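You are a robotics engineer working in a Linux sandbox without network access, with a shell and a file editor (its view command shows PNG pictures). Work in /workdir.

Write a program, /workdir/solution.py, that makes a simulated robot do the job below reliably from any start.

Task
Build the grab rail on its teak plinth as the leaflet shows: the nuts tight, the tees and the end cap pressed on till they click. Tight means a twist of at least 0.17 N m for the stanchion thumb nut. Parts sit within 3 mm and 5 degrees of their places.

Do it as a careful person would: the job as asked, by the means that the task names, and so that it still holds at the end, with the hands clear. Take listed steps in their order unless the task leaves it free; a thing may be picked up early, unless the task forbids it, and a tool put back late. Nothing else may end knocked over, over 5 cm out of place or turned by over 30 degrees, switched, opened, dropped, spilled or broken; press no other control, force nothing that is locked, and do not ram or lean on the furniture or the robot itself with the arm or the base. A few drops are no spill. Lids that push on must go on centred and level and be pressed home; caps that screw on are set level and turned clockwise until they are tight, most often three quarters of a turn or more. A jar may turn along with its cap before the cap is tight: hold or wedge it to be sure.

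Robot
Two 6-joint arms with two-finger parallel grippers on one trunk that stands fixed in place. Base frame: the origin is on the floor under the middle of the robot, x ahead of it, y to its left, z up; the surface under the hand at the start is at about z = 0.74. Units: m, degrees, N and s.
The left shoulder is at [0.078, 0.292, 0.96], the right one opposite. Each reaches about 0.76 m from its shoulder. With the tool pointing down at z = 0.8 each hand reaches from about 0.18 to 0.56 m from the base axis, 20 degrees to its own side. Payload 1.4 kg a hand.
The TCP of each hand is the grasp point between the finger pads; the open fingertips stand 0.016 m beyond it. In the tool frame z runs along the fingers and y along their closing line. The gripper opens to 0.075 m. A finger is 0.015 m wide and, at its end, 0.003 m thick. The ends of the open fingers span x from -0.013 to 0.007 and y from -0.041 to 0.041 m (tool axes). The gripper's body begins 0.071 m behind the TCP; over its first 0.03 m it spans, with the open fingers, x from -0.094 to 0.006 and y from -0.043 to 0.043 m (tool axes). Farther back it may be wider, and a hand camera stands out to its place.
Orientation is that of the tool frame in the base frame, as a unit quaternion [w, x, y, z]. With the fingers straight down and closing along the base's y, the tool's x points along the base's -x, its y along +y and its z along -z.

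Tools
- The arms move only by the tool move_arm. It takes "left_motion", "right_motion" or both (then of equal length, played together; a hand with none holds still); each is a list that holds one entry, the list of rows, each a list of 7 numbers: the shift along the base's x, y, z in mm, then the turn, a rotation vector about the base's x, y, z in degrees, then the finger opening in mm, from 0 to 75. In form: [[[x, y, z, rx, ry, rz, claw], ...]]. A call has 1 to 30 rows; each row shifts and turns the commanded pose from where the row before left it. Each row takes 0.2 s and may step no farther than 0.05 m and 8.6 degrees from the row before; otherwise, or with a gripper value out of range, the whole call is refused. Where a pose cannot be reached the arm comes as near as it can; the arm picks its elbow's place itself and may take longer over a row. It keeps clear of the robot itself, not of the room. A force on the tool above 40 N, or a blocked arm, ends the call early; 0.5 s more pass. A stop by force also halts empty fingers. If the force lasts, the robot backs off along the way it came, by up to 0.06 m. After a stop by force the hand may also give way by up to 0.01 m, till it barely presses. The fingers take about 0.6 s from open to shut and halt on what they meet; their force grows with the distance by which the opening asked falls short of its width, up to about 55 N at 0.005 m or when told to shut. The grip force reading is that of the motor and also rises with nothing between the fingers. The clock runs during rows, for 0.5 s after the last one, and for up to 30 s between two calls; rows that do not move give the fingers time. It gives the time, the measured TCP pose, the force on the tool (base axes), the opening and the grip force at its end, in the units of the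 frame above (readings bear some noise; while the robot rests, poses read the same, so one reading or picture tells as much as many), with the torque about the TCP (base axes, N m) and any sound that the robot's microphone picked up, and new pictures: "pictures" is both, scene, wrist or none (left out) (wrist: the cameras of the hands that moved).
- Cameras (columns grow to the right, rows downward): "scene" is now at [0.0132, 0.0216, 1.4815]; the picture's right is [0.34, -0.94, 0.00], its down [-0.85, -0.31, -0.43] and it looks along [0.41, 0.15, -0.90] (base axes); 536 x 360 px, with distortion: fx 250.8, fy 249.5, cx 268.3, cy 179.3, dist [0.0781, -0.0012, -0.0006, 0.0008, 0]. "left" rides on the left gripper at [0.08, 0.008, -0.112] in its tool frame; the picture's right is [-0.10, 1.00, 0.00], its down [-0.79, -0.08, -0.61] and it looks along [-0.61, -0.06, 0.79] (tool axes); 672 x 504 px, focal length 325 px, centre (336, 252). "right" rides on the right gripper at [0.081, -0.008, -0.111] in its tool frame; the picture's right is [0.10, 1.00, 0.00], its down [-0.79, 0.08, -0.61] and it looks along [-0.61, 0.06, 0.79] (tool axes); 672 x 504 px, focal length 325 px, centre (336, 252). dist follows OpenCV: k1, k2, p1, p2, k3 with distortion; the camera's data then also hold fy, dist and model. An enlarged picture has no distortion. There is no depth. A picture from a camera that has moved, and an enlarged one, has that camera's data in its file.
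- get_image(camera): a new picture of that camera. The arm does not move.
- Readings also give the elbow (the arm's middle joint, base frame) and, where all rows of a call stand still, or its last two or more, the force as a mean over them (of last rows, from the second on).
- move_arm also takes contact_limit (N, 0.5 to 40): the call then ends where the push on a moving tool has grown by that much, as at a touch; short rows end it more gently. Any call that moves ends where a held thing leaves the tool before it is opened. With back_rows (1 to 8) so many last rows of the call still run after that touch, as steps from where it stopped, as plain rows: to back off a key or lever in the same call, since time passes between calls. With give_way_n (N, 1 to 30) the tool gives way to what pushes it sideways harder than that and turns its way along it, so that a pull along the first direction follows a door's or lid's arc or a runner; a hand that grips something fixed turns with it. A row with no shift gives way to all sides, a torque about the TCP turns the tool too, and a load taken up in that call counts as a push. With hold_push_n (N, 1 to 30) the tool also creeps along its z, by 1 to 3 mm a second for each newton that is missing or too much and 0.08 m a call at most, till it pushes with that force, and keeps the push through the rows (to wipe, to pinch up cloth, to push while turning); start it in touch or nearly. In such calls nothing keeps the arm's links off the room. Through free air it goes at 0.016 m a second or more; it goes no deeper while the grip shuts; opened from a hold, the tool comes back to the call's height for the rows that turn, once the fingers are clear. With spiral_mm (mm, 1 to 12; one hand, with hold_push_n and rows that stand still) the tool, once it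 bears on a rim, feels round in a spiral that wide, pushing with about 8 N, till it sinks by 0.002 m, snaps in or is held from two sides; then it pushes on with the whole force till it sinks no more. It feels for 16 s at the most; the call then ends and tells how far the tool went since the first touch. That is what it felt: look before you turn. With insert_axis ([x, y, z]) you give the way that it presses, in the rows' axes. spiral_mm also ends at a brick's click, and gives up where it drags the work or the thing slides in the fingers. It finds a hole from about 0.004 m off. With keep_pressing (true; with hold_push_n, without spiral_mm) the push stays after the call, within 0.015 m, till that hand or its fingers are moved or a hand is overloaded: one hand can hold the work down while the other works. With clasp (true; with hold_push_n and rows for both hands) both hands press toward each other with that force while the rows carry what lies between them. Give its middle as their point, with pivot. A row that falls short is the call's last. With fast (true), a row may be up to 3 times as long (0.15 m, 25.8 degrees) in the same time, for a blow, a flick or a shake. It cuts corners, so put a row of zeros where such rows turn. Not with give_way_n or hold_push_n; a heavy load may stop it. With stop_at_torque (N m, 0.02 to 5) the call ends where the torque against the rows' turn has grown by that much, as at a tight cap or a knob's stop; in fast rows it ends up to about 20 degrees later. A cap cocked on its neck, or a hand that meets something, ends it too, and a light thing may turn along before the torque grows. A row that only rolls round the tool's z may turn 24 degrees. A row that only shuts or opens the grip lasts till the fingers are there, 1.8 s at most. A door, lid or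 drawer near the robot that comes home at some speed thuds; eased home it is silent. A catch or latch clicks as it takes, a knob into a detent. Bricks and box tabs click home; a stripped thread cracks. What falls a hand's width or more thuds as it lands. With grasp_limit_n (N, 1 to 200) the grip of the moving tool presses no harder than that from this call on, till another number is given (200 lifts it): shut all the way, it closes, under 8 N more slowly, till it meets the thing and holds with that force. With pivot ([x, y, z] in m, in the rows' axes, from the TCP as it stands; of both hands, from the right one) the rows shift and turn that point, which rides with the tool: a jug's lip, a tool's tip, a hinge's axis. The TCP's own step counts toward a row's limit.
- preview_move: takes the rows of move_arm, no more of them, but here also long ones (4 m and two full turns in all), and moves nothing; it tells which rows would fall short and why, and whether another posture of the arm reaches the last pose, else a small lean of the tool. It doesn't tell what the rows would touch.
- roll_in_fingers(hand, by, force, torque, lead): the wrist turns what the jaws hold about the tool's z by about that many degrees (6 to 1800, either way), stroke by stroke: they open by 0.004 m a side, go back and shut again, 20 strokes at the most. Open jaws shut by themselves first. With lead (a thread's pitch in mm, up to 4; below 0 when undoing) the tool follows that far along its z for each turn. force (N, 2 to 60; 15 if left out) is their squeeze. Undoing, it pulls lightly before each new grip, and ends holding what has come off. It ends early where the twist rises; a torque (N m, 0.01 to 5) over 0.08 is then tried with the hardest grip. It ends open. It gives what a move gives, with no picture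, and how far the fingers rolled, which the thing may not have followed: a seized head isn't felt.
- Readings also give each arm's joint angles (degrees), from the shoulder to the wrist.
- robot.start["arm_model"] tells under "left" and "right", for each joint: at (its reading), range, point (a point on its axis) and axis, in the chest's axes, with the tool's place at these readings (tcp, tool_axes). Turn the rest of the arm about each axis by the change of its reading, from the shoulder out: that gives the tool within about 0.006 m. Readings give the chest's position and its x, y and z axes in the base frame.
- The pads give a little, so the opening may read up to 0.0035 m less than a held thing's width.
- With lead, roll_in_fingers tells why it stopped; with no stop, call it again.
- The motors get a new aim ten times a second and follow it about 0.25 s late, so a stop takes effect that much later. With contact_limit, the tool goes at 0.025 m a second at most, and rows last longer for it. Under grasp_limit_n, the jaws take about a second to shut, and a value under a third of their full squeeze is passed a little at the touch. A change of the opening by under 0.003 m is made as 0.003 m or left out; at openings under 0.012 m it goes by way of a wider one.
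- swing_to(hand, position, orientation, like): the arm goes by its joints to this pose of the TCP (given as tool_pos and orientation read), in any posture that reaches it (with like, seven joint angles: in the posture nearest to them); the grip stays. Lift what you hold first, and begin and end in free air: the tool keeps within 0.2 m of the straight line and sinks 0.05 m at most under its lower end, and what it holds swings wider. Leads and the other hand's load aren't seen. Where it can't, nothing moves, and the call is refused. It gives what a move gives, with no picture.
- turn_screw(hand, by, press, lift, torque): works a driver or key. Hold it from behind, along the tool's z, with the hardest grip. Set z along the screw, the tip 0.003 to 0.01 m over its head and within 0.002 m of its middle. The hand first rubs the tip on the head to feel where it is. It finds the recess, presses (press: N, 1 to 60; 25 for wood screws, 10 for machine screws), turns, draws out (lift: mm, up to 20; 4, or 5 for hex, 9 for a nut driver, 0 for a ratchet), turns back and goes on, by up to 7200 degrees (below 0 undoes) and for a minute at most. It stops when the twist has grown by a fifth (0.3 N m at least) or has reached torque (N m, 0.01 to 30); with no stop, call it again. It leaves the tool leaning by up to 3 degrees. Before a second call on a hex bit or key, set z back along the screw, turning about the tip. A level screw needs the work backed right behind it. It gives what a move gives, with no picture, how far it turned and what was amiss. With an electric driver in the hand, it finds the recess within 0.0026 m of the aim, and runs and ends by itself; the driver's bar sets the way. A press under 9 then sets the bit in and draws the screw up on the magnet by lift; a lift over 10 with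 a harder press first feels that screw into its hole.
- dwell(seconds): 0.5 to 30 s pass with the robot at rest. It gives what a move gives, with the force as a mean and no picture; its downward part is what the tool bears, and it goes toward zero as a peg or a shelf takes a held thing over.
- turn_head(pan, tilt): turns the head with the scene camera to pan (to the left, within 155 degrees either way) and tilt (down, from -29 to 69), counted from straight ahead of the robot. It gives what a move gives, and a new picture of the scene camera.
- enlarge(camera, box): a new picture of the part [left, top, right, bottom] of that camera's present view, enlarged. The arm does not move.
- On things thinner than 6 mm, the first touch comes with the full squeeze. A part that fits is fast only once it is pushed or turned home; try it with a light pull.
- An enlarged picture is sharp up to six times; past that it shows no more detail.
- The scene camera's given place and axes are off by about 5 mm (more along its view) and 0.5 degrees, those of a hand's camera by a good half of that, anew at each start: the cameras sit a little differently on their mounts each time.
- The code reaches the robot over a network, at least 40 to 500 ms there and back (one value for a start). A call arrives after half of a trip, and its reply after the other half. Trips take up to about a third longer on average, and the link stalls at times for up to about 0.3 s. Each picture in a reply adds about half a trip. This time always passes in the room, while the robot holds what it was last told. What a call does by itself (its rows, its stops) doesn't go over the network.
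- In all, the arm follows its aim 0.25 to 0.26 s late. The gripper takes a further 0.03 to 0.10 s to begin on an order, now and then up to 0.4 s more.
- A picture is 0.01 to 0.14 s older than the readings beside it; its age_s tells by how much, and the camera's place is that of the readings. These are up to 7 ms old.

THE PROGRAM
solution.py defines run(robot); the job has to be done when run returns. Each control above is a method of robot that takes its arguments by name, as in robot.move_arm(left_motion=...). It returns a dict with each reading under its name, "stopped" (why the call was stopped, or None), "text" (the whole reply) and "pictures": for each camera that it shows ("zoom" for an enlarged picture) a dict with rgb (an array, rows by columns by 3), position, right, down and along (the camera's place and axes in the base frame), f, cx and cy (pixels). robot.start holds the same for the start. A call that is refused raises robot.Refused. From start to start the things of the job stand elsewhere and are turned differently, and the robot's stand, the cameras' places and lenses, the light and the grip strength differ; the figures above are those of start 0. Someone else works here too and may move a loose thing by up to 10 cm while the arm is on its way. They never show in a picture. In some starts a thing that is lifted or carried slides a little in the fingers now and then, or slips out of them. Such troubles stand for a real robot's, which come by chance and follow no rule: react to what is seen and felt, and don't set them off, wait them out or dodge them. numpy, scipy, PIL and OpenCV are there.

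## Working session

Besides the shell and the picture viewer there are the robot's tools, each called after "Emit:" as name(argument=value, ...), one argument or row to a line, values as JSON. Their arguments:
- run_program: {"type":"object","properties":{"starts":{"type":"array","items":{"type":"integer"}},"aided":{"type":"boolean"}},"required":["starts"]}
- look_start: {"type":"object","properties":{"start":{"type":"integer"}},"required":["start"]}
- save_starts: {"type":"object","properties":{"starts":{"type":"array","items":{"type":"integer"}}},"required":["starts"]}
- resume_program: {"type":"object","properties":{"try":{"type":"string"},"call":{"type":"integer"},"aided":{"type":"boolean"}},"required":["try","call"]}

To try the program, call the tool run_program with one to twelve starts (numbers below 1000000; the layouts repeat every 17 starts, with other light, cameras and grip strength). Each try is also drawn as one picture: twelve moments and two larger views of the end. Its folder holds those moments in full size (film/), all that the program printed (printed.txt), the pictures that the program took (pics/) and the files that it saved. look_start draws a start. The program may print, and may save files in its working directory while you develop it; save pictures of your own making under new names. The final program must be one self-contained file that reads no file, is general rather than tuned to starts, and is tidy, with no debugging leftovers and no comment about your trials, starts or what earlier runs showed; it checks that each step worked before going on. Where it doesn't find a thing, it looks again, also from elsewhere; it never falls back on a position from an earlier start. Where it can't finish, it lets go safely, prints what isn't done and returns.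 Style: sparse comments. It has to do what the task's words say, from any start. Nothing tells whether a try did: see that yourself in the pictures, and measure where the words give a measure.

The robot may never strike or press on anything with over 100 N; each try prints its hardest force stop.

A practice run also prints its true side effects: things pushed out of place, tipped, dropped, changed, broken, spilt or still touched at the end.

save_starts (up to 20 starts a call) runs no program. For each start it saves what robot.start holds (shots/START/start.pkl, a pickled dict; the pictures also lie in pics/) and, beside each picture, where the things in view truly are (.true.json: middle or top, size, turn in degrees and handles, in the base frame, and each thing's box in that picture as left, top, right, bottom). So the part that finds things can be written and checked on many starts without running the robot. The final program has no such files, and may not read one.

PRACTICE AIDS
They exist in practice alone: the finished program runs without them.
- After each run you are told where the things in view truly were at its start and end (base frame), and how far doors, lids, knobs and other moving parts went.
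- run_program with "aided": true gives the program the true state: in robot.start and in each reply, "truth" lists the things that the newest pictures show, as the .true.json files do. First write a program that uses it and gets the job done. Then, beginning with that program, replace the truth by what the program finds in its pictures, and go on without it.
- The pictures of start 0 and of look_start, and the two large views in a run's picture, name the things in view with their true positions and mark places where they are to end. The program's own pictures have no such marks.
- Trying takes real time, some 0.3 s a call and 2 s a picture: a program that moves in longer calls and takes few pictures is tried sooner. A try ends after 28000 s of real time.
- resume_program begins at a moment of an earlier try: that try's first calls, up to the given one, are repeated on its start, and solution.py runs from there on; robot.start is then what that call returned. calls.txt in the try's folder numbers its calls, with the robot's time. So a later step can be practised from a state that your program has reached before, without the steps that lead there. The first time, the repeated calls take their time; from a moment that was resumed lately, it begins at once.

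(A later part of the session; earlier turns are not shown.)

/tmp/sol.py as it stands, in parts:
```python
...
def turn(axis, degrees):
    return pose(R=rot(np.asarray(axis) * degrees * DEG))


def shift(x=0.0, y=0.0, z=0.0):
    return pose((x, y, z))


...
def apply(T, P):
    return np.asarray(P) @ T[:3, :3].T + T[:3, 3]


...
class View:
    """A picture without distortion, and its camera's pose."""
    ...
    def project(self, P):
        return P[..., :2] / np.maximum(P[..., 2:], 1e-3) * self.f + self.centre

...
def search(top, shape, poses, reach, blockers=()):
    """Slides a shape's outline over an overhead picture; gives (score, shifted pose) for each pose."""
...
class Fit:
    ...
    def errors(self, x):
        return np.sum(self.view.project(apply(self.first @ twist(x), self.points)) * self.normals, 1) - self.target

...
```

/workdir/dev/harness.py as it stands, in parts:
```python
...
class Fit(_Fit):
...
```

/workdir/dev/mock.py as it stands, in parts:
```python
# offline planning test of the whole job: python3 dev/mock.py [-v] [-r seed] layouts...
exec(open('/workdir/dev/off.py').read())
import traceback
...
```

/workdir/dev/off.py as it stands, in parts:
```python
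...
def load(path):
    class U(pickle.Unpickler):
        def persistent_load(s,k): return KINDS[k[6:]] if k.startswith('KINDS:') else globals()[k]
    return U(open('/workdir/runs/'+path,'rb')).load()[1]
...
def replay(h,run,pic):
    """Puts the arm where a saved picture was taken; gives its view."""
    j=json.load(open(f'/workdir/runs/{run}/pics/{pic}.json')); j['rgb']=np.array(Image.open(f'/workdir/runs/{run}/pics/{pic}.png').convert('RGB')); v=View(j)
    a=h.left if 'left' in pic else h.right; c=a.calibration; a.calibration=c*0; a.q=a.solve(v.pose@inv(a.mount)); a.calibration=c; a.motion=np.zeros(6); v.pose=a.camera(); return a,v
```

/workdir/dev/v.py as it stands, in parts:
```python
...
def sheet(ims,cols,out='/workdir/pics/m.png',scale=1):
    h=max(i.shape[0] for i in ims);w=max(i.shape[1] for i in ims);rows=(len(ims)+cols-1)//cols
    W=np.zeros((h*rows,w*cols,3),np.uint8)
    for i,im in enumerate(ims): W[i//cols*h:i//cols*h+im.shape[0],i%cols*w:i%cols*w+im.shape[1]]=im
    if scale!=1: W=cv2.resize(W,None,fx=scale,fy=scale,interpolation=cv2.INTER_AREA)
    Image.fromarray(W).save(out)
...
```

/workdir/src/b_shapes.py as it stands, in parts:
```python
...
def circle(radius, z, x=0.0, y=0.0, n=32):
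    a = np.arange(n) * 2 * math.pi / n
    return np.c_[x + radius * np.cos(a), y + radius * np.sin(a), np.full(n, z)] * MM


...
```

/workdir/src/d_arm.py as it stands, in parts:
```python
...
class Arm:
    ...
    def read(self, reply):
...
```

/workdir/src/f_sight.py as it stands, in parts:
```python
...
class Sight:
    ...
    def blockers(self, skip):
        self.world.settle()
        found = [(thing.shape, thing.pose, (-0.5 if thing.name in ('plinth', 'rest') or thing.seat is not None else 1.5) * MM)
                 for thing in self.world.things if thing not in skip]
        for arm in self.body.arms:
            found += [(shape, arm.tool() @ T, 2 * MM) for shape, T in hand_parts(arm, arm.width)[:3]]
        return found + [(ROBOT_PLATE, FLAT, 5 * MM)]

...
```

```bash
cd /workdir && python3 - <<'E'
import re,numpy as np,collections,json
np.set_printoptions(precision=1,suppress=True)
for r in ('049_start8','052_start5','052_start7','049_start5'):
    D=collections.OrderedDict(); last=None;k=0
    for l in open(f'runs/{r}/all.txt'):
        if '] pick ' in l and 'again' not in l: k+=1
        m=re.search(r'TRUTH (\w+) (\w+) rel \[(.*?)\] plinth \[(.*?)\] yaw (\S+)',l)
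        if m:
            e=np.array(m[3].split(),float)+(0,0,2.5); a=np.radians(float(m[5])); c,s=np.cos(a),np.sin(a)
            D.setdefault((k,m[1],m[2]),[]).append([-(c*e[0]+s*e[1]),-s*e[0]+c*e[1],e[2]])
    print(r)
    for k,v in D.items(): print('  ',*k,len(v),'first',np.array(v[0]),'mean',np.mean(v,0),'last',np.array(v[-1]))
print([t for t in json.load(open('shots/5/pics/000_scene.true.json'))['things'] if 'nut' in t['name'] or 'plinth' in t['name']][:2] if isinstance(json.load(open('shots/5/pics/000_scene.true.json')),dict) else json.load(open('shots/5/pics/000_scene.true.json'))[:1])
E
```

```text
049_start8
   1 left pad 4 first [-1.1 -0.6 -0.1] mean [-1.4 -0.5 -0.4] last [-1.2 -0.6 -0.1]
   2 right pad 4 first [ 1.4 -1.2 -1. ] mean [ 1.5 -0.8 -1.3] last [ 1.8 -0.6 -1.7]
   3 left stanchion 5 first [-1.1  1.7  0.1] mean [-1.1  1.4 -0.3] last [-1.2  1.1  0. ]
   4 right stanchion 5 first [ 1.8  0.2 -0.8] mean [ 1.7  0.6 -1.3] last [ 1.8  0.5 -1.2]
   5 left nut 5 first [-0.2 -0.1  1.8] mean [-0.2 -0.1  1.2] last [-0.2  0.2  1.3]
   6 left nut 5 first [-0.7  0.8 -0.5] mean [0.1 1.5 0.9] last [0.4 2.1 1.4]
   7 right nut 6 first [ 2.4 -0.6 -0.7] mean [ 1.8  0.1 -0.7] last [ 1.9 -0.1 -0.7]
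   8 right nut 4 first [-0.8  1.3 -1.8] mean [-0.2  1.9 -1.1] last [-0.2  2.3 -0.8]
   14 left tee 4 first [-3.7  0.9 -2. ] mean [-2.8  0.9 -1.2] last [-2.8  0.9 -0.8]
   17 right tee 6 first [ 1.8 -1.3 -1.4] mean [ 2.  -1.1 -1.1] last [ 1.7 -1.2 -1.1]
   18 left tube 6 first [1.5 6.5 0.3] mean [8.6 5.1 1. ] last [10.5  4.8  1.5]
   19 right grip 7 first [ 0.2  0.1 -0.4] mean [-0.8 -0.4 -0.5] last [-2.3 -0.9  0. ]
   20 right cap 4 first [1.4 4.5 0.2] mean [ 0.8  3.1 -0.2] last [ 0.5  2.6 -0.6]
052_start5
   1 left pad 6 first [-0.6  0.7 -0.8] mean [-0.8  0.9 -1. ] last [-0.9  0.8 -1.1]
   2 left pad 3 first [-0.3  0.9  0.4] mean [-0.   0.7  0.3] last [0.  0.5 0.4]
   3 left stanchion 5 first [ 0.5  1.3 -0.3] mean [ 0.2  1.2 -0.2] last [-0.3  1.4 -0.6]
   4 right stanchion 4 first [-0.4  0.6  1.1] mean [-0.3  0.5  1.2] last [-0.5  0.5  1.6]
   5 left nut 4 first [ 0.4  0.4 -0.1] mean [ 0.6  0.  -0.2] last [ 1.  -0.1 -0.1]
   7 left nut 3 first [ 0.4  1.8 -0.7] mean [ 0.6  1.6 -0.7] last [ 0.5  1.6 -0.9]
   8 right nut 1 first [ 2.4 -0.3  3.7] mean [ 2.4 -0.3  3.7] last [ 2.4 -0.3  3.7]
   9 left nut 5 first [-1.3  0.3 -0.7] mean [-1.3  0.6 -0.3] last [-2.   0.7 -0.7]
   11 right nut 5 first [1.4 0.3 1. ] mean [ 0.3 -0.2  1.2] last [ 0.2 -0.1  1.1]
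   14 left tee 5 first [-0.3  1.7 -0.8] mean [-3.6  1.1 -3.5] last [-5.1  0.6 -4.5]
   18 left tee 5 first [0.6 1.  0.9] mean [0.5 0.6 0.5] last [0.1 0.1 0.5]
   20 left tube 10 first [-3.4 -1.9 -1.6] mean [-3.  -0.4  0.1] last [-3.  -2.7 -1.1]
   21 right grip 6 first [-0.8 -1.  -1.3] mean [-1.  -1.5 -1.6] last [-1.4 -2.1 -1.8]
   23 right cap 3 first [0.8 0.7 0.8] mean [0.2 0.6 0.7] last [-0.3  0.4  0.5]
052_start7
   1 left pad 3 first [1.7 0.6 0.3] mean [1.3 0.6 0.1] last [ 1.   0.3 -0.1]
   2 right pad 5 first [-1.4 -0.2  0.2] mean [-1.9  0.1 -0.3] last [-2.   0.1 -0.3]
   3 left stanchion 5 first [ 1.9  0.6 -0.4] mean [ 1.7  0.1 -0.7] last [ 1.6 -0.1 -0.8]
   4 right stanchion 5 first [-0.9  0.5  0.4] mean [-1.6 -0.4 -0.4] last [-1.6 -1.1 -0.9]
   5 left nut 4 first [2.3 1.6 0.3] mean [2.6 1.1 0. ] last [ 2.3  0.6 -0.2]
   6 left nut 3 first [ 1.   0.6 -0.9] mean [ 1.3  0.3 -0.8] last [ 1.7  0.1 -1.3]
   7 right nut 29 first [-0.5 -1.   2.5] mean [ 0.9 -1.4  3.5] last [ 0.7 -1.2  3.4]
   8 right nut 25 first [ 1.5 -2.7  1.1] mean [ 2.2 -2.8  2. ] last [ 1.7 -3.9  1.7]
   9 right nut 26 first [ 1.1 -2.4  1. ] mean [ 2.6 -3.2  3.1] last [ 1.7 -3.2  3.1]
   10 right nut 24 first [ 1.  -2.9  1.3] mean [ 3.2 -3.1  4. ] last [ 2.9 -2.9  4.8]
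   11 right nut 4 first [-0.8 -1.6  2.7] mean [-0.4 -1.4  2.5] last [-0.2 -1.5  2.3]
049_start5
   1 left pad 5 first [ 0.2  1.  -0.3] mean [ 0.   0.5 -0.4] last [ 0.1  0.3 -0.1]
   2 right pad 6 first [-0.9  0.6 -1.4] mean [-1.1  0.2 -1.6] last [-1.1  0.2 -2. ]
   3 left stanchion 6 first [0.7 1.2 1. ] mean [0.6 0.9 1.5] last [0.6 1.2 2.3]
   4 right stanchion 6 first [0.7 0.  0.3] mean [ 0.4 -0.1 -0.9] last [-0.6  0.1 -1.5]
[{'name': 'teak plinth', 'centre': [0.416, 0.147, 0.763], 'size': [0.28, 0.144, 0.046], 'yaw': -92.0, 'tilt': 0, 'foot_top_z': [0.74, 0.786], 'box': [229, 126, 314, 182]}, {'name': 'stanchion thumb nut', 'centre': [0.6, 0.457, 0.747], 'size': [0.025, 0.025, 0.014], 'yaw': -71.0, 'tilt': 0, 'foot_top_z': [0.74, 0.754], 'box': [213, 92, 219, 99]}]
```

```bash
cd /workdir && cat > dev/pic.sh <<'E'
#!/bin/bash
# picture file of a call
awk -v c=$2 '$4=="get_image"||$4=="enlarge"||$4=="turn_head"{n++} $1==c{print n; exit}' /workdir/runs/$1/calls.txt
E
chmod +x dev/pic.sh; ls runs/052_start7/pics | sed -n '1,12p' | tr '\n' ' '; ls runs/052_start7/pics/*.png | wc -l; grep -cE 'get_image|enlarge|turn_head' runs/052_start7/calls.txt; dev/pic.sh 052_start7 293; ls runs/052_start7/pics | grep png | sed -n '85,110p' | tr '\n' ' '; cat runs/052_start7/pics/$(ls runs/052_start7/pics | grep json | sed -n 100p)
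```

```text
000_left.json 000_left.png 000_right.json 000_right.png 000_scene.json 000_scene.png 007_scene.json 007_scene.png 008_zoom.json 008_zoom.png 009_zoom.json 009_zoom.png 324
321
90
319_right.png 321_right.png 323_right.png 325_right.png 327_right.png 329_right.png 331_right.png 333_right.png 335_right.png 337_right.png 340_right.png 342_right.png 344_right.png 346_right.png 348_right.png 350_right.png 352_right.png 354_right.png 356_right.png 358_right.png 360_right.png 363_right.png 365_right.png 367_right.png 369_right.png 371_right.png {"position": [0.3896, -0.117, 0.9145], "right": [-0.4725, 0.8812, 0.0071], "down": [0.6608, 0.349, 0.6645], "along": [0.5831, 0.3188, -0.7473], "f": 325.2, "cx": 336.0, "cy": 252.0, "age_s": 0.106}
```

```bash
cd /workdir && cat >> dev/off.py <<'E'
def pic_of(run,call):
    calls=[l.split() for l in open(f'/workdir/runs/{run}/calls.txt')]; calls=[int(c[0]) for c in calls if len(c)>3 and c[3] in('get_image','enlarge','turn_head')]
    files=sorted((f.split('/')[-1][:-4] for f in glob.glob(f'/workdir/runs/{run}/pics/*.png')),key=lambda f:int(f.split('_')[0]))
    return files[len(files)-len(calls)+calls.index(call)]
def view_of(run,call):
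    pic=pic_of(run,call); j=json.load(open(f'/workdir/runs/{run}/pics/{pic}.json')); j['rgb']=np.array(Image.open(f'/workdir/runs/{run}/pics/{pic}.png').convert('RGB')); return View(j)
def crop(v,box,s,fits=()):
    im=cv2.resize(v.rgb.astype(np.uint8)[box[1]:box[3],box[0]:box[2]],None,fx=s,fy=s,interpolation=cv2.INTER_CUBIC)
    for fit in fits:
        uv=v.project(apply(fit.seen,fit.points)); e=fit.errors(fit.x)
        for p,ee,ww in zip(uv,e,fit.weight):
            cv2.circle(im,tuple((((p-box[:2]+.5)*s-.5)*16).astype(int)),28,(0,255,0) if ww>.3 and abs(ee)<2*fit.scale else (255,0,255),-1,cv2.LINE_AA,4)
    return im
E
cat > /tmp/a.py <<'E'
exec(open('/workdir/dev/off.py').read())
ims=[]
for run,ck,call in (('052_start7',8,275),('052_start7',8,293),('052_start7',8,562),('052_start5',7,236),('052_start5',9,428),('049_start8',8,270)):
    h=load(f'{run}/ck_{ck}.pkl'); calls=[int(l.split()[0]) for l in open(f'/workdir/runs/{run}/calls.txt') if 'get_image' in l]; call=min(calls,key=lambda c:abs(c-call))
    a,v=replay(h,run,pic_of(run,call)); a.width=23.5
    nut=[t for t in h.world.all('nut') if t.seat is None][0]; a.load=nut; nut.grip=shift(0,0,8.5*MM)@turn(EY,180)@turn(EY,5)@shift(z=-9*MM)
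    tool=a.tool(); frame=tool@shift(z=6*MM); part=[(NUT,inv(frame)@tool@nut.grip)]; bl=h.sight.blockers([nut])
    f=Fit(v,frame,part,np.array([6*MM,3*MM,6*MM,.7*DEG,6*DEG,.5*DEG]),(6,3,1.5,.8,.8),bl)
    print(run,call,a.name,f.share,f.x/UNITS,np.sqrt(np.diag(f.covariance))/UNITS)
    ims.append(crop(v,(296,175,376,255),6,[f]))
sheet(ims,3)
E
python3 /tmp/a.py
```

```text
052_start7 275 right 0.8770384913016307 [ 0.73 -0.25  3.33  0.05 -1.24 -0.  ] [0.84 0.18 1.35 0.68 2.01 0.5 ]
052_start7 293 right 0.23656834451338418 [-0.26  3.36 -0.81  0.02 -0.4  -0.  ] [1.78 0.33 2.7  0.7  4.42 0.5 ]
052_start7 562 right 0.7903225806451613 [ 3.34 -0.28 -1.3  -0.   -4.71 -0.  ] [0.64 0.19 1.05 0.68 1.88 0.5 ]
052_start5 236 left 0.7543859649122807 [-1.55  0.13  0.52 -0.   -2.49 -0.  ] [0.89 0.24 1.35 0.68 1.99 0.5 ]
052_start5 428 right 0.8518518518518519 [ 0.41  0.11  5.35 -0.03  8.82  0.  ] [0.95 0.21 1.56 0.67 1.83 0.5 ]
049_start8 275 left 0.8135593220338984 [ 3.63  0.3  -2.75 -0.03 -2.72  0.01] [0.71 0.21 1.14 0.68 2.09 0.5 ]
```

View /workdir/pics/m.png

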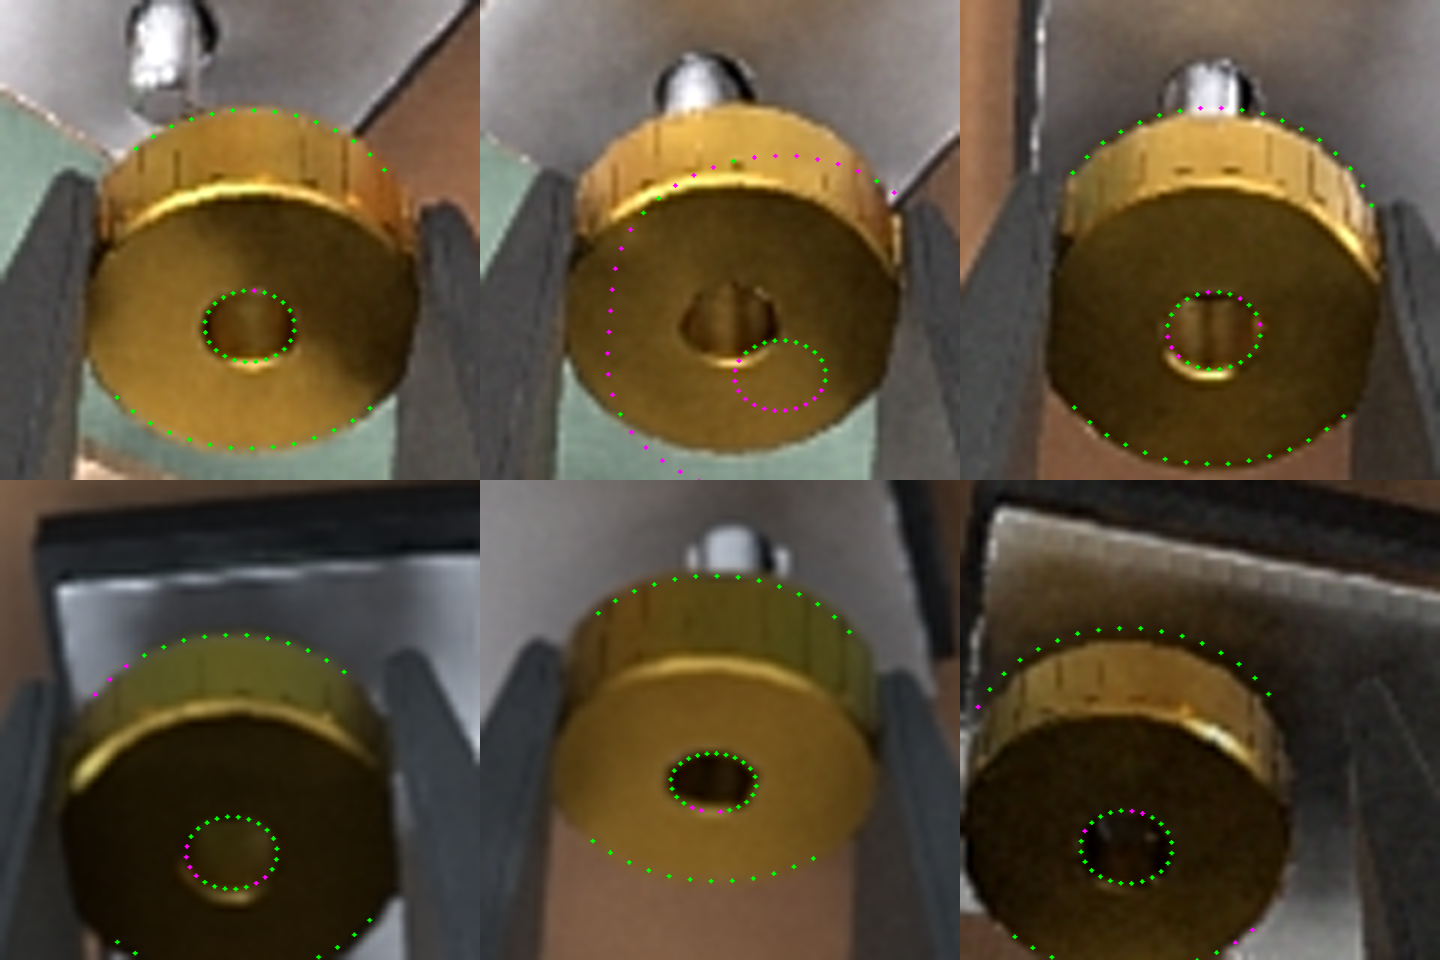

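```bash
cd /workdir && ls && wc -l src/* && ls runs | tail -5
```

```text
bak
dev
mont.py
pics
runs
shots
solution.py
src
start0
worlds
    85 src/a_math.py
   122 src/b_shapes.py
   206 src/c_vision.py
   239 src/d_arm.py
   205 src/e_world.py
   242 src/f_sight.py
   231 src/f_survey.py
   280 src/g_hands.py
   222 src/h_work.py
   177 src/j_job.py
   283 src/k_rail.py
    49 src/m_run.py
  2341 total
049_start8
050_start8
051_start5
052_start5
052_start7
```

```bash
cd /workdir && cat src/a_math.py src/b_shapes.py src/c_vision.py
```

```text
import functools
import itertools
import math

import cv2
import numpy as np
from scipy.spatial import ConvexHull
from scipy.spatial.transform import Rotation

MM = 1e-3
DEG = math.pi / 180
UNITS = np.repeat([MM, DEG], 3)
TABLE = 0.74
EX, EY, EZ = np.eye(3)


class Failed(Exception):
    """A step did not work."""


class Missing(Failed):
    """A thing is not where it was thought to be."""


class Stopped(Failed):
    """The robot ended a move early."""


# ---------------------------------------------------------------- poses

def rot(v):
    return cv2.Rodrigues(np.asarray(v, float))[0]


def rotvec(R):
    return Rotation.from_matrix(R).as_rotvec()


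def pose(p=(0, 0, 0), R=None):
    T = np.eye(4)
    T[:3, 3] = p
    if R is not None:
        T[:3, :3] = R
    return T


def turn(axis, degrees):
    return pose(R=rot(np.asarray(axis) * degrees * DEG))


def shift(x=0.0, y=0.0, z=0.0):
    return pose((x, y, z))


def twist(x):
    return pose(x[:3], rot(x[3:6]))


def inv(T):
    return pose(-T[:3, :3].T @ T[:3, 3], T[:3, :3].T)


def apply(T, P):
    return np.asarray(P) @ T[:3, :3].T + T[:3, 3]


def gap(A, B):
    """Shift and rotation vector, in base axes, that take pose A to pose B."""
    return np.r_[B[:3, 3] - A[:3, 3], rotvec(B[:3, :3] @ A[:3, :3].T)]


def moved(T, d):
    return pose(T[:3, 3] + d[:3], rot(d[3:]) @ T[:3, :3])


def heading(v):
    return math.degrees(math.atan2(v[1], v[0]))


def wrap(degrees, period=360):
    return (degrees + period / 2) % period - period / 2


def norm(v):
    return float(np.linalg.norm(v))


# ---------------------------------------------------------------- shapes (sizes in mm)

class Solid:
    """A convex body; look names the look of its outline, or is None if it only hides things."""

    def __init__(self, points, look=None):
        hull = ConvexHull(points)
        self.points, self.look = hull.points[hull.vertices], look
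        self.planes = np.unique(hull.equations.round(5), axis=0)
        self.faces = hull.points[hull.simplices]

    def hides(self, eye, P, margin):
        a = self.planes[:, :3] @ eye + self.planes[:, 3] - margin
        b = (P - eye) @ self.planes[:, :3].T
        t = -a / np.where(np.abs(b) < 1e-12, 1e-12, b)
        return np.maximum(np.where(b < 0, t, 0).max(1), 0) < np.minimum(np.where(b >= 0, t, 1).min(1), 1)

    def distance(self, P):
        return (P @ self.planes[:, :3].T + self.planes[:, 3]).max(-1)

    def skin(self, spacing):
        points = [self.points]
        for face in self.faces:
            n = math.ceil(np.linalg.norm(face - np.roll(face, 1, 0), axis=1).max() / (0.6 * spacing))
            points.append(np.array([(i, j, n - i - j) for i in range(n + 1) for j in range(n + 1 - i)]) @ face / n)
        points = np.vstack(points)
        return points[np.unique(np.round(points / spacing), axis=0, return_index=True)[1]]


class Shape:
    """Convex solids, and rims: circles that show as edges from the side their normal points to."""

    def __init__(self, solids, rims=(), spacing=6 * MM):
        self.solids, self.rims, self.spacing = list(solids), list(rims), spacing
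        self.points = np.vstack([solid.points for solid in self.solids])
        self.low, self.high = self.points.min(0), self.points.max(0)
        self.middle, self.radius = (self.low + self.high) / 2, norm(self.high - self.low) / 2

    def skin(self):
        return np.vstack([solid.skin(self.spacing) for solid in self.solids])

    def plain(self):
        """The same shape, taking any edge for its outline: glare can wash a colour out."""
        return Shape([Solid(solid.points, solid.look and 'any') for solid in self.solids], self.rims)


def circle(radius, z, x=0.0, y=0.0, n=32):
    a = np.arange(n) * 2 * math.pi / n
    return np.c_[x + radius * np.cos(a), y + radius * np.sin(a), np.full(n, z)] * MM


def lathe(profile, x=0.0, y=0.0, n=32):
    return np.vstack([circle(radius, z, x, y, n) for radius, z in profile])


def along_y(points):
    return points[:, [1, 2, 0]]


def box(x, y, z):
    return np.array(list(itertools.product(x, y, z))) * MM


def rounded_box(x, y, z, radius):
    ball = np.array([v for v in itertools.product((-2, -1, 0, 1, 2), repeat=3) if max(map(abs, v)) == 2], float)
    ball *= radius * MM / np.linalg.norm(ball, axis=1)[:, None]
    inner = box(*[(a + radius, b - radius) for a, b in (x, y, z)])
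    return (inner[:, None] + ball).reshape(-1, 3)


def finger(side):
    """Slices of a finger: tool z, back edge, thickness."""
    slices = [(16.5, -5, 3), (0, -22, 7), (-22, -43, 13), (-38, -62, 19), (-52, -95, 24), (-68, -95, 24)]
    return Shape([Solid(np.vstack([box((back, 7), (0, side * thick), (z,)) for z, back, thick in pair]))
                  for pair in (slices[:3], slices[2:4], slices[3:])], spacing=5 * MM)


SIDES = (1, -1)
FINGERS = [finger(side) for side in SIDES]
FINGERTIPS = box((-5, 7), (0,), (15.8,))
FINGER_EDGE = np.array([(7.2, 12.4, -25), (7.1, 7.1, -12), (6.9, 2.4, 15.3), (5.8, 0, 15.8), (-5.9, -0.3, 14.4), (-32.5, 0.6, -17)]) * MM
FINGER_LOOKS = [Shape([Solid(box((0, 5), (0, side * 2), (0, 10)))], [(FINGER_EDGE * (1, side, 1), -EZ, 'dark')]) for side in SIDES]
PALM = Shape([Solid(box((-95, 7), (-43, 43), (-90, -60))), Solid(box((-90, -68), (-16, 16), (-107, -88))),
              Solid(lathe([(30, -150), (30, -88)], -43, 0, 12))], spacing=12 * MM)
LENS = Shape([Solid(box((-12, 12), (-12, 12), (-16, 10))), Solid(box((-4, 4), (-4, 4), (-8, 0)) + np.repeat(
    [[0, 0, 0], [0.009, 0.075, 0.055]], 4, axis=0))], spacing=8 * MM)
BALL = Shape([Solid(rounded_box((-55, 55), (-55, 55), (-55, 55), 55))])

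PLINTH_TOP, STUD_TOP, PAD_TOP, PLATE_TOP, POST_TOP, RAIL_HEIGHT = 23, 46, 31, 34.5, 97, 112.2
PLINTH = Shape([Solid(rounded_box((-72, 72), (-140, 140), (5, PLINTH_TOP), 3.4), 'warm')]
               + [Solid(lathe([(3.1, PLINTH_TOP), (3.1, 44.6), (1.8, STUD_TOP)], 50 * a, 100 * b, 12), 'stud')
                  for a in SIDES for b in SIDES])
PAD = Shape([Solid(box((-66, 66), (-21, 21), (0, 8)), 'dark')], [(circle(3.75, 8, 50 * a), EZ, 'any') for a in SIDES])
STANCHION = Shape([Solid(box((-64, 64), (-19, 19), (0, 3.5)), 'any'), Solid(lathe([(11, 8.5), (11, 64), (9, 66)]), 'any'),
                   Solid(lathe([(16, 3.5), (12, 8.5)]))],
                  [(circle(3.75, 3.5, 50 * a), EZ, 'any') for a in SIDES] + [(circle(9, 66), EZ, 'any'), (circle(16, 3.5), EZ, 'any')])
NUT = Shape([Solid(lathe([(11.4, 4), (12.1, 4.7), (12.1, 13.3), (11.4, 14)]), 'gold'), Solid(lathe([(7, 0), (7, 4)]))],
            [(circle(3.2, 14), EZ, 'any')])
TEE = Shape([Solid(along_y(lathe([(15, -20), (15, 20)])), 'any'), Solid(lathe([(14.8, -35), (14.8, -14)]), 'any')],
            [(along_y(circle(12, 18.5 * a)), a * EY, 'any') for a in SIDES] + [(along_y(circle(15, 20 * a)), a * EY, 'any') for a in SIDES]
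            + [(circle(11.5, -33.5), -EZ, 'any'), (circle(14.8, -35), -EZ, 'any')])
CAP = Shape([Solid(lathe([(14.5, 0), (14.5, 15.4), (12.1, 21.3), (5, 25.5)]), 'dark')])
GRIP = Shape([Solid(along_y(lathe([(16, -76), (16, 76)])), 'any')], [(along_y(circle(12.5, 74.5 * a)), a * EY, 'any') for a in SIDES])
# The tube's flanks mirror the table, so that it may look thinner than it is.
TUBE_LOOKS = [Shape([Solid(along_y(lathe(part)), 'any') for part in (
    [(8.4, -260), (r, -256.5), (r, -190)], [(r, -190), (r, -100)], [(r, -100), (r, 0)], [(14.5, 0), (14.5, 15), (12.1, 20.8), (5, 25)])],
    [(along_y(circle(14.5, 0)), -EY, 'any')]) for r in (11, 10, 9)]
TUBE = TUBE_LOOKS[0]
REST = Shape([Solid(box((-52, 52), (-100, 100), (0, 6)), 'any')]
             + [Solid(box((x - half, x + half), (55 * a - 6, 55 * a + 6), (6, top)))
                for a in SIDES for x, half, top in ((-29, 20, 26), (29, 25, 31))])
LEAFLET = Shape([Solid(np.vstack([box((-96, 96), (-210, 210), (0,)), box((0,), (-210, 210), (265,))]), 'any')])

ROBOT_PLATE = Shape([Solid(box((-70, 155.5), (-408, 408), (870, 893)), 'any')])
ROBOT_MAST = Shape([Solid(box((-100, 20), (-45, 45), (893, 1550)))])
# The stair's handrail and its post, from the table's near left corner.
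STAIR = Shape([Solid(box((-25, 35), (25, 85), (-740, 340))),
               Solid(np.vstack([box((x,), (25, 85), (285 + 0.77 * x, 375 + 0.77 * x)) for x in (-25, 800)]))])


# ---------------------------------------------------------------- pictures

class View:
    """A picture without distortion, and its camera's pose."""

    def __init__(self, picture):
        self.rgb = np.asarray(picture['rgb'], np.float32)
        self.f, self.centre = picture['f'], np.array([picture['cx'], picture['cy']], float)
        axes = np.array([picture['right'], picture['down'], picture['along']], float).T
        self.pose = pose(picture['position'], Rotation.from_matrix(axes).as_matrix())
        self.size = np.array(self.rgb.shape[1::-1])

    def project(self, P):
        return P[..., :2] / np.maximum(P[..., 2:], 1e-3) * self.f + self.centre

    def inside(self, uv, margin):
        return np.all((uv >= margin) & (uv <= self.size - 1 - margin), axis=-1)

    def sample(self, uv):
        uv = uv.astype(np.float32)
        return cv2.remap(self.rgb, uv[..., 0], uv[..., 1], cv2.INTER_LINEAR, borderMode=cv2.BORDER_REPLICATE)


def overhead(views, low, high, height):
    """What cameras in one place see of a level plane, as one picture from above with a pixel per mm."""
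    x, y = np.meshgrid(np.arange(low[0], high[0], MM), np.arange(high[1], low[1], -MM))
    P = np.stack([x, y, np.full(x.shape, height)], -1)
    rgb, best = np.zeros(P.shape, np.float32), np.full(x.shape, -np.inf)
    for view in views:
        uv = view.project(apply(inv(view.pose), P))
        inset = np.minimum(uv, view.size - 1 - uv).min(-1)
        rgb[inset > best] = view.sample(uv)[inset > best]
        best = np.maximum(best, inset)
    eye = views[0].pose[:3, 3]
    top = View(dict(rgb=rgb, position=eye, right=EX, down=-EY, along=-EZ, f=(eye[2] - height) / MM,
                    cx=(eye[0] - low[0]) / MM, cy=(high[1] - eye[1]) / MM))
    top.places, top.valid = P, best > 0
    return top


def may_hide(front, front_radius, back, back_radius):
    along = np.clip(front @ back / (back @ back), 0, 1)
    return norm(front - along * back) < front_radius + along * back_radius + 5 * MM


def outline(shape, T, view, blockers, spacing):
    """Visible edge points of a shape posed at T in the camera: places, image normals, looks."""
    eye = inv(T)[:3, 3]
    chains = []
    for solid in shape.solids:
        P = apply(T, solid.points)
        if solid.look and P[:, 2].min() > 5 * MM:
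            hull = cv2.convexHull(view.project(P).astype(np.float32), returnPoints=False)[:, 0]
            chains.append((solid.points[hull], solid.look, solid))
    for points, normal, look in shape.rims:
        if normal @ (eye - points[0]) > 0.25 * norm(eye - points[0]) and apply(T, points)[:, 2].min() > 5 * MM:
            chains.append((points, look, None))
    sight = apply(T, shape.middle)
    blockers = [(other, B, margin) for other, B, margin in blockers if may_hide(apply(B, other.middle), other.radius, sight, shape.radius)]
    places, normals, looks = [np.zeros((0, 3))], [np.zeros((0, 2))], []
    for points, look, owner in chains:
        points = np.vstack([points, points[:1]])
        P = apply(T, points)
        uv = view.project(P)
        step = np.diff(uv, axis=0)
        length = np.hypot(*step.T) + 1e-9
        run = np.r_[0, np.cumsum(length)]
        at = np.arange(spacing / 2, run[-1], min(spacing, run[-1] / 24))
        i = np.searchsorted(run, at) - 1
        s = (at - run[i]) / length[i]
        s = s / P[i + 1, 2] / (s / P[i + 1, 2] + (1 - s) / P[i, 2])
        place = points[i] + s[:, None] * (points[i + 1] - points[i])
        side = np.sign(np.sum(uv[:-1, 0] * uv[1:, 1] - uv[1:, 0] * uv[:-1, 1]))
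        normal = side * np.c_[step[i, 1], -step[i, 0]] / length[i, None]
        seen = view.inside(view.project(apply(T, place)), 3)
        place, normal = place[seen], normal[seen]
        seen = np.ones(len(place), bool)
        for other in shape.solids:
            if other is not owner:
                seen &= ~other.hides(eye, place, 0.3 * MM if owner else -0.3 * MM)
        for other, B, margin in blockers:
            to_other = inv(B) @ T
            for solid in other.solids:
                seen &= ~solid.hides(apply(to_other, eye), apply(to_other, place), margin)
        places.append(place[seen])
        normals.append(normal[seen])
        looks += [look] * int(seen.sum())
    return np.vstack(places), np.vstack(normals), np.array(looks)


def edge_strength(colours, step, look):
    """How much a step in colour, from inside outward, looks like an edge with this look."""
    red, green, blue = np.moveaxis(step / (colours + 12), -1, 0)
    if look == 'warm':
        return 1.6 * (green - red)
    if look == 'gold':
        return blue - 0.6 * red - 0.4 * green
    if look == 'stud':
        return red - blue
    if look == 'dark':
        return step[..., 1] / 90
    return np.sqrt(np.mean(step ** 2, -1) / (0.5 * colours.mean(-1) + 80) ** 2 + 4 * (red - green) ** 2)


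def search(top, shape, poses, reach, blockers=()):
    """Slides a shape's outline over an overhead picture; gives (score, shifted pose) for each pose."""
    reach = round(reach / MM)
    colours = cv2.GaussianBlur(top.rgb, (0, 0), 0.8)
    dy, dx = np.gradient(colours, axis=(0, 1))
    to_camera = inv(top.pose)
    blockers = [(other, to_camera @ B, margin) for other, B, margin in blockers]

    @functools.cache
    def response(look, direction):
        c, s = math.cos(direction * math.pi / 8), math.sin(direction * math.pi / 8)
        strength = edge_strength(colours, c * dx + s * dy, look) - 0.8 * np.abs(edge_strength(colours, c * dy - s * dx, look))
        strength = np.tanh(np.maximum(strength, 0) / 0.05).astype(np.float32) * top.valid
        return np.pad(cv2.blur(cv2.dilate(strength, np.ones((2, 2))), (2, 2), anchor=(0, 0)), reach)

    found = []
    for T in poses:
        P, normals, looks = outline(shape, to_camera @ T, top, blockers, 3 + shape.radius / (25 * MM))
        uv = np.round(top.project(apply(to_camera @ T, P))).astype(int)
        directions = np.round(np.arctan2(normals[:, 1], normals[:, 0]) * 8 / math.pi).astype(int)
        score = np.zeros((2 * reach + 1,) * 2, np.float32)
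        for (u, v), look, direction in zip(uv, looks, directions):
            score += response(look, direction % (8 if look == 'any' else 16))[v:v + 2 * reach + 1, u:u + 2 * reach + 1]
        v, u = np.unravel_index(score.argmax(), score.shape)
        found.append((score[v, u] / (len(uv) + 5), shift((u - reach) * MM, (reach - v) * MM) @ T))
    return sorted(found, key=lambda item: -item[0])


def slide(view, shape, poses, reach, blockers):
    middle = apply(poses[0], shape.middle)
    half = 1.3 * shape.radius + reach + 8 * MM
    return search(overhead([view], middle - half, middle + half, middle[2]), shape, poses, reach, blockers)


def find_edges(view, uv, normals, looks, reach):
    """Distance along each normal to the best edge within reach, and its weight."""
    pitch = max(1.0, reach / 14)
    along = np.arange(-math.ceil(reach / pitch) - 3, math.ceil(reach / pitch) + 4) * pitch
    lines = uv[:, None] + along[None, :, None] * normals[:, None]
    across = normals[:, None, ::-1] * (1, -1) * pitch
    colours = sum(view.sample(lines + k * across) for k in (-2, -1, 0, 1, 2)) / 5
    colours = cv2.GaussianBlur(colours, (5, 1), 0.8)
    strength = np.zeros(colours.shape[:2])
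    for look in set(looks):
        strength[looks == look] = edge_strength(colours[looks == look], np.gradient(colours[looks == look], axis=1), look)
    middle = strength[:, 1:-1]
    peak = (middle >= strength[:, :-2]) & (middle > strength[:, 2:]) & (np.abs(along[1:-1]) <= reach + 0.5)
    score = np.where(peak, np.sqrt(np.maximum(middle, 0)), 0) * np.exp(-0.5 * (along[1:-1] / reach) ** 2)
    best, rows = score.argmax(1) + 1, np.arange(len(uv))
    a, b, c = (strength[rows, best + k] for k in (-1, 0, 1))
    offset = along[best] + pitch * np.clip(0.5 * (a - c) / np.minimum(a - 2 * b + c, -1e-9), -0.5, 0.5)
    return offset, np.clip(b / 0.04 - 0.25, 0, 1) * (score.max(1) > 0)


class Fit:
    """Shifts and turns a frame, within given spreads, until its shapes' outlines lie on a picture's edges.

    parts: (shape, pose in the frame). blockers: (shape, pose, margin) of what may hide them."""

    def __init__(self, view, frame, parts, spread, reaches, blockers=()):
        self.view, self.first, self.parts, self.spread = view, inv(view.pose) @ frame, parts, np.asarray(spread, float)
        self.blockers = [(shape, inv(view.pose) @ T, margin) for shape, T, margin in blockers]
        self.x = np.zeros(6)
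        for reach in reaches:
            self.match(reach * MM)
            self.solve()
        self.seen = self.first @ twist(self.x)
        self.pose = view.pose @ self.seen

    def match(self, reach):
        frame, found = self.first @ twist(self.x), []
        for k, (shape, T) in enumerate(self.parts):
            others = [(other, frame @ B, -0.5 * MM) for i, (other, B) in enumerate(self.parts) if i != k]
            P, normals, looks = outline(shape, frame @ T, self.view, self.blockers + others, 3 + shape.radius / (35 * MM))
            found.append((apply(T, P), normals, looks))
        self.points, self.normals, looks = (np.concatenate(item) for item in zip(*found))
        self.target, self.weight, self.scale = np.zeros(0), np.zeros(0), 1.0
        if len(looks):
            seen = apply(frame, self.points)
            pixels = max(2.2, reach * self.view.f / np.median(seen[:, 2]))
            uv = self.view.project(seen)
            offset, self.weight = find_edges(self.view, uv, self.normals, looks, pixels)
            self.target, self.scale = np.sum(uv * self.normals, 1) + offset, max(0.6, pixels / 4)

    def errors(self, x):
        return np.sum(self.view.project(apply(self.first @ twist(x), self.points)) * self.normals, 1) - self.target

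    def solve(self):
        error = self.errors(self.x)
        J = np.array([(self.errors(self.x + d) - error) / 1e-3 for d in np.diag(self.spread * 1e-3)]).T
        step = np.zeros(6)
        for loose in (3, 2, 1.4, 1, 1, 1):
            # Neighbouring edge points err together, so each counts as a part of one measurement.
            w = 0.25 * self.weight / (1 + ((error + J @ step) / (self.scale * loose)) ** 2) ** 2 / self.scale ** 2
            H = J.T @ (J * w[:, None]) + np.eye(6)
            step = -np.linalg.solve(H, J.T @ (w * error) + self.x / self.spread)
        self.x = self.x + step * self.spread
        self.covariance = np.linalg.inv(H) * np.outer(self.spread, self.spread)
        self.count = float(np.sum(self.weight * (np.abs(error + J @ step) < 2 * self.scale)))
        self.share = self.count / (len(error) + 5)
```

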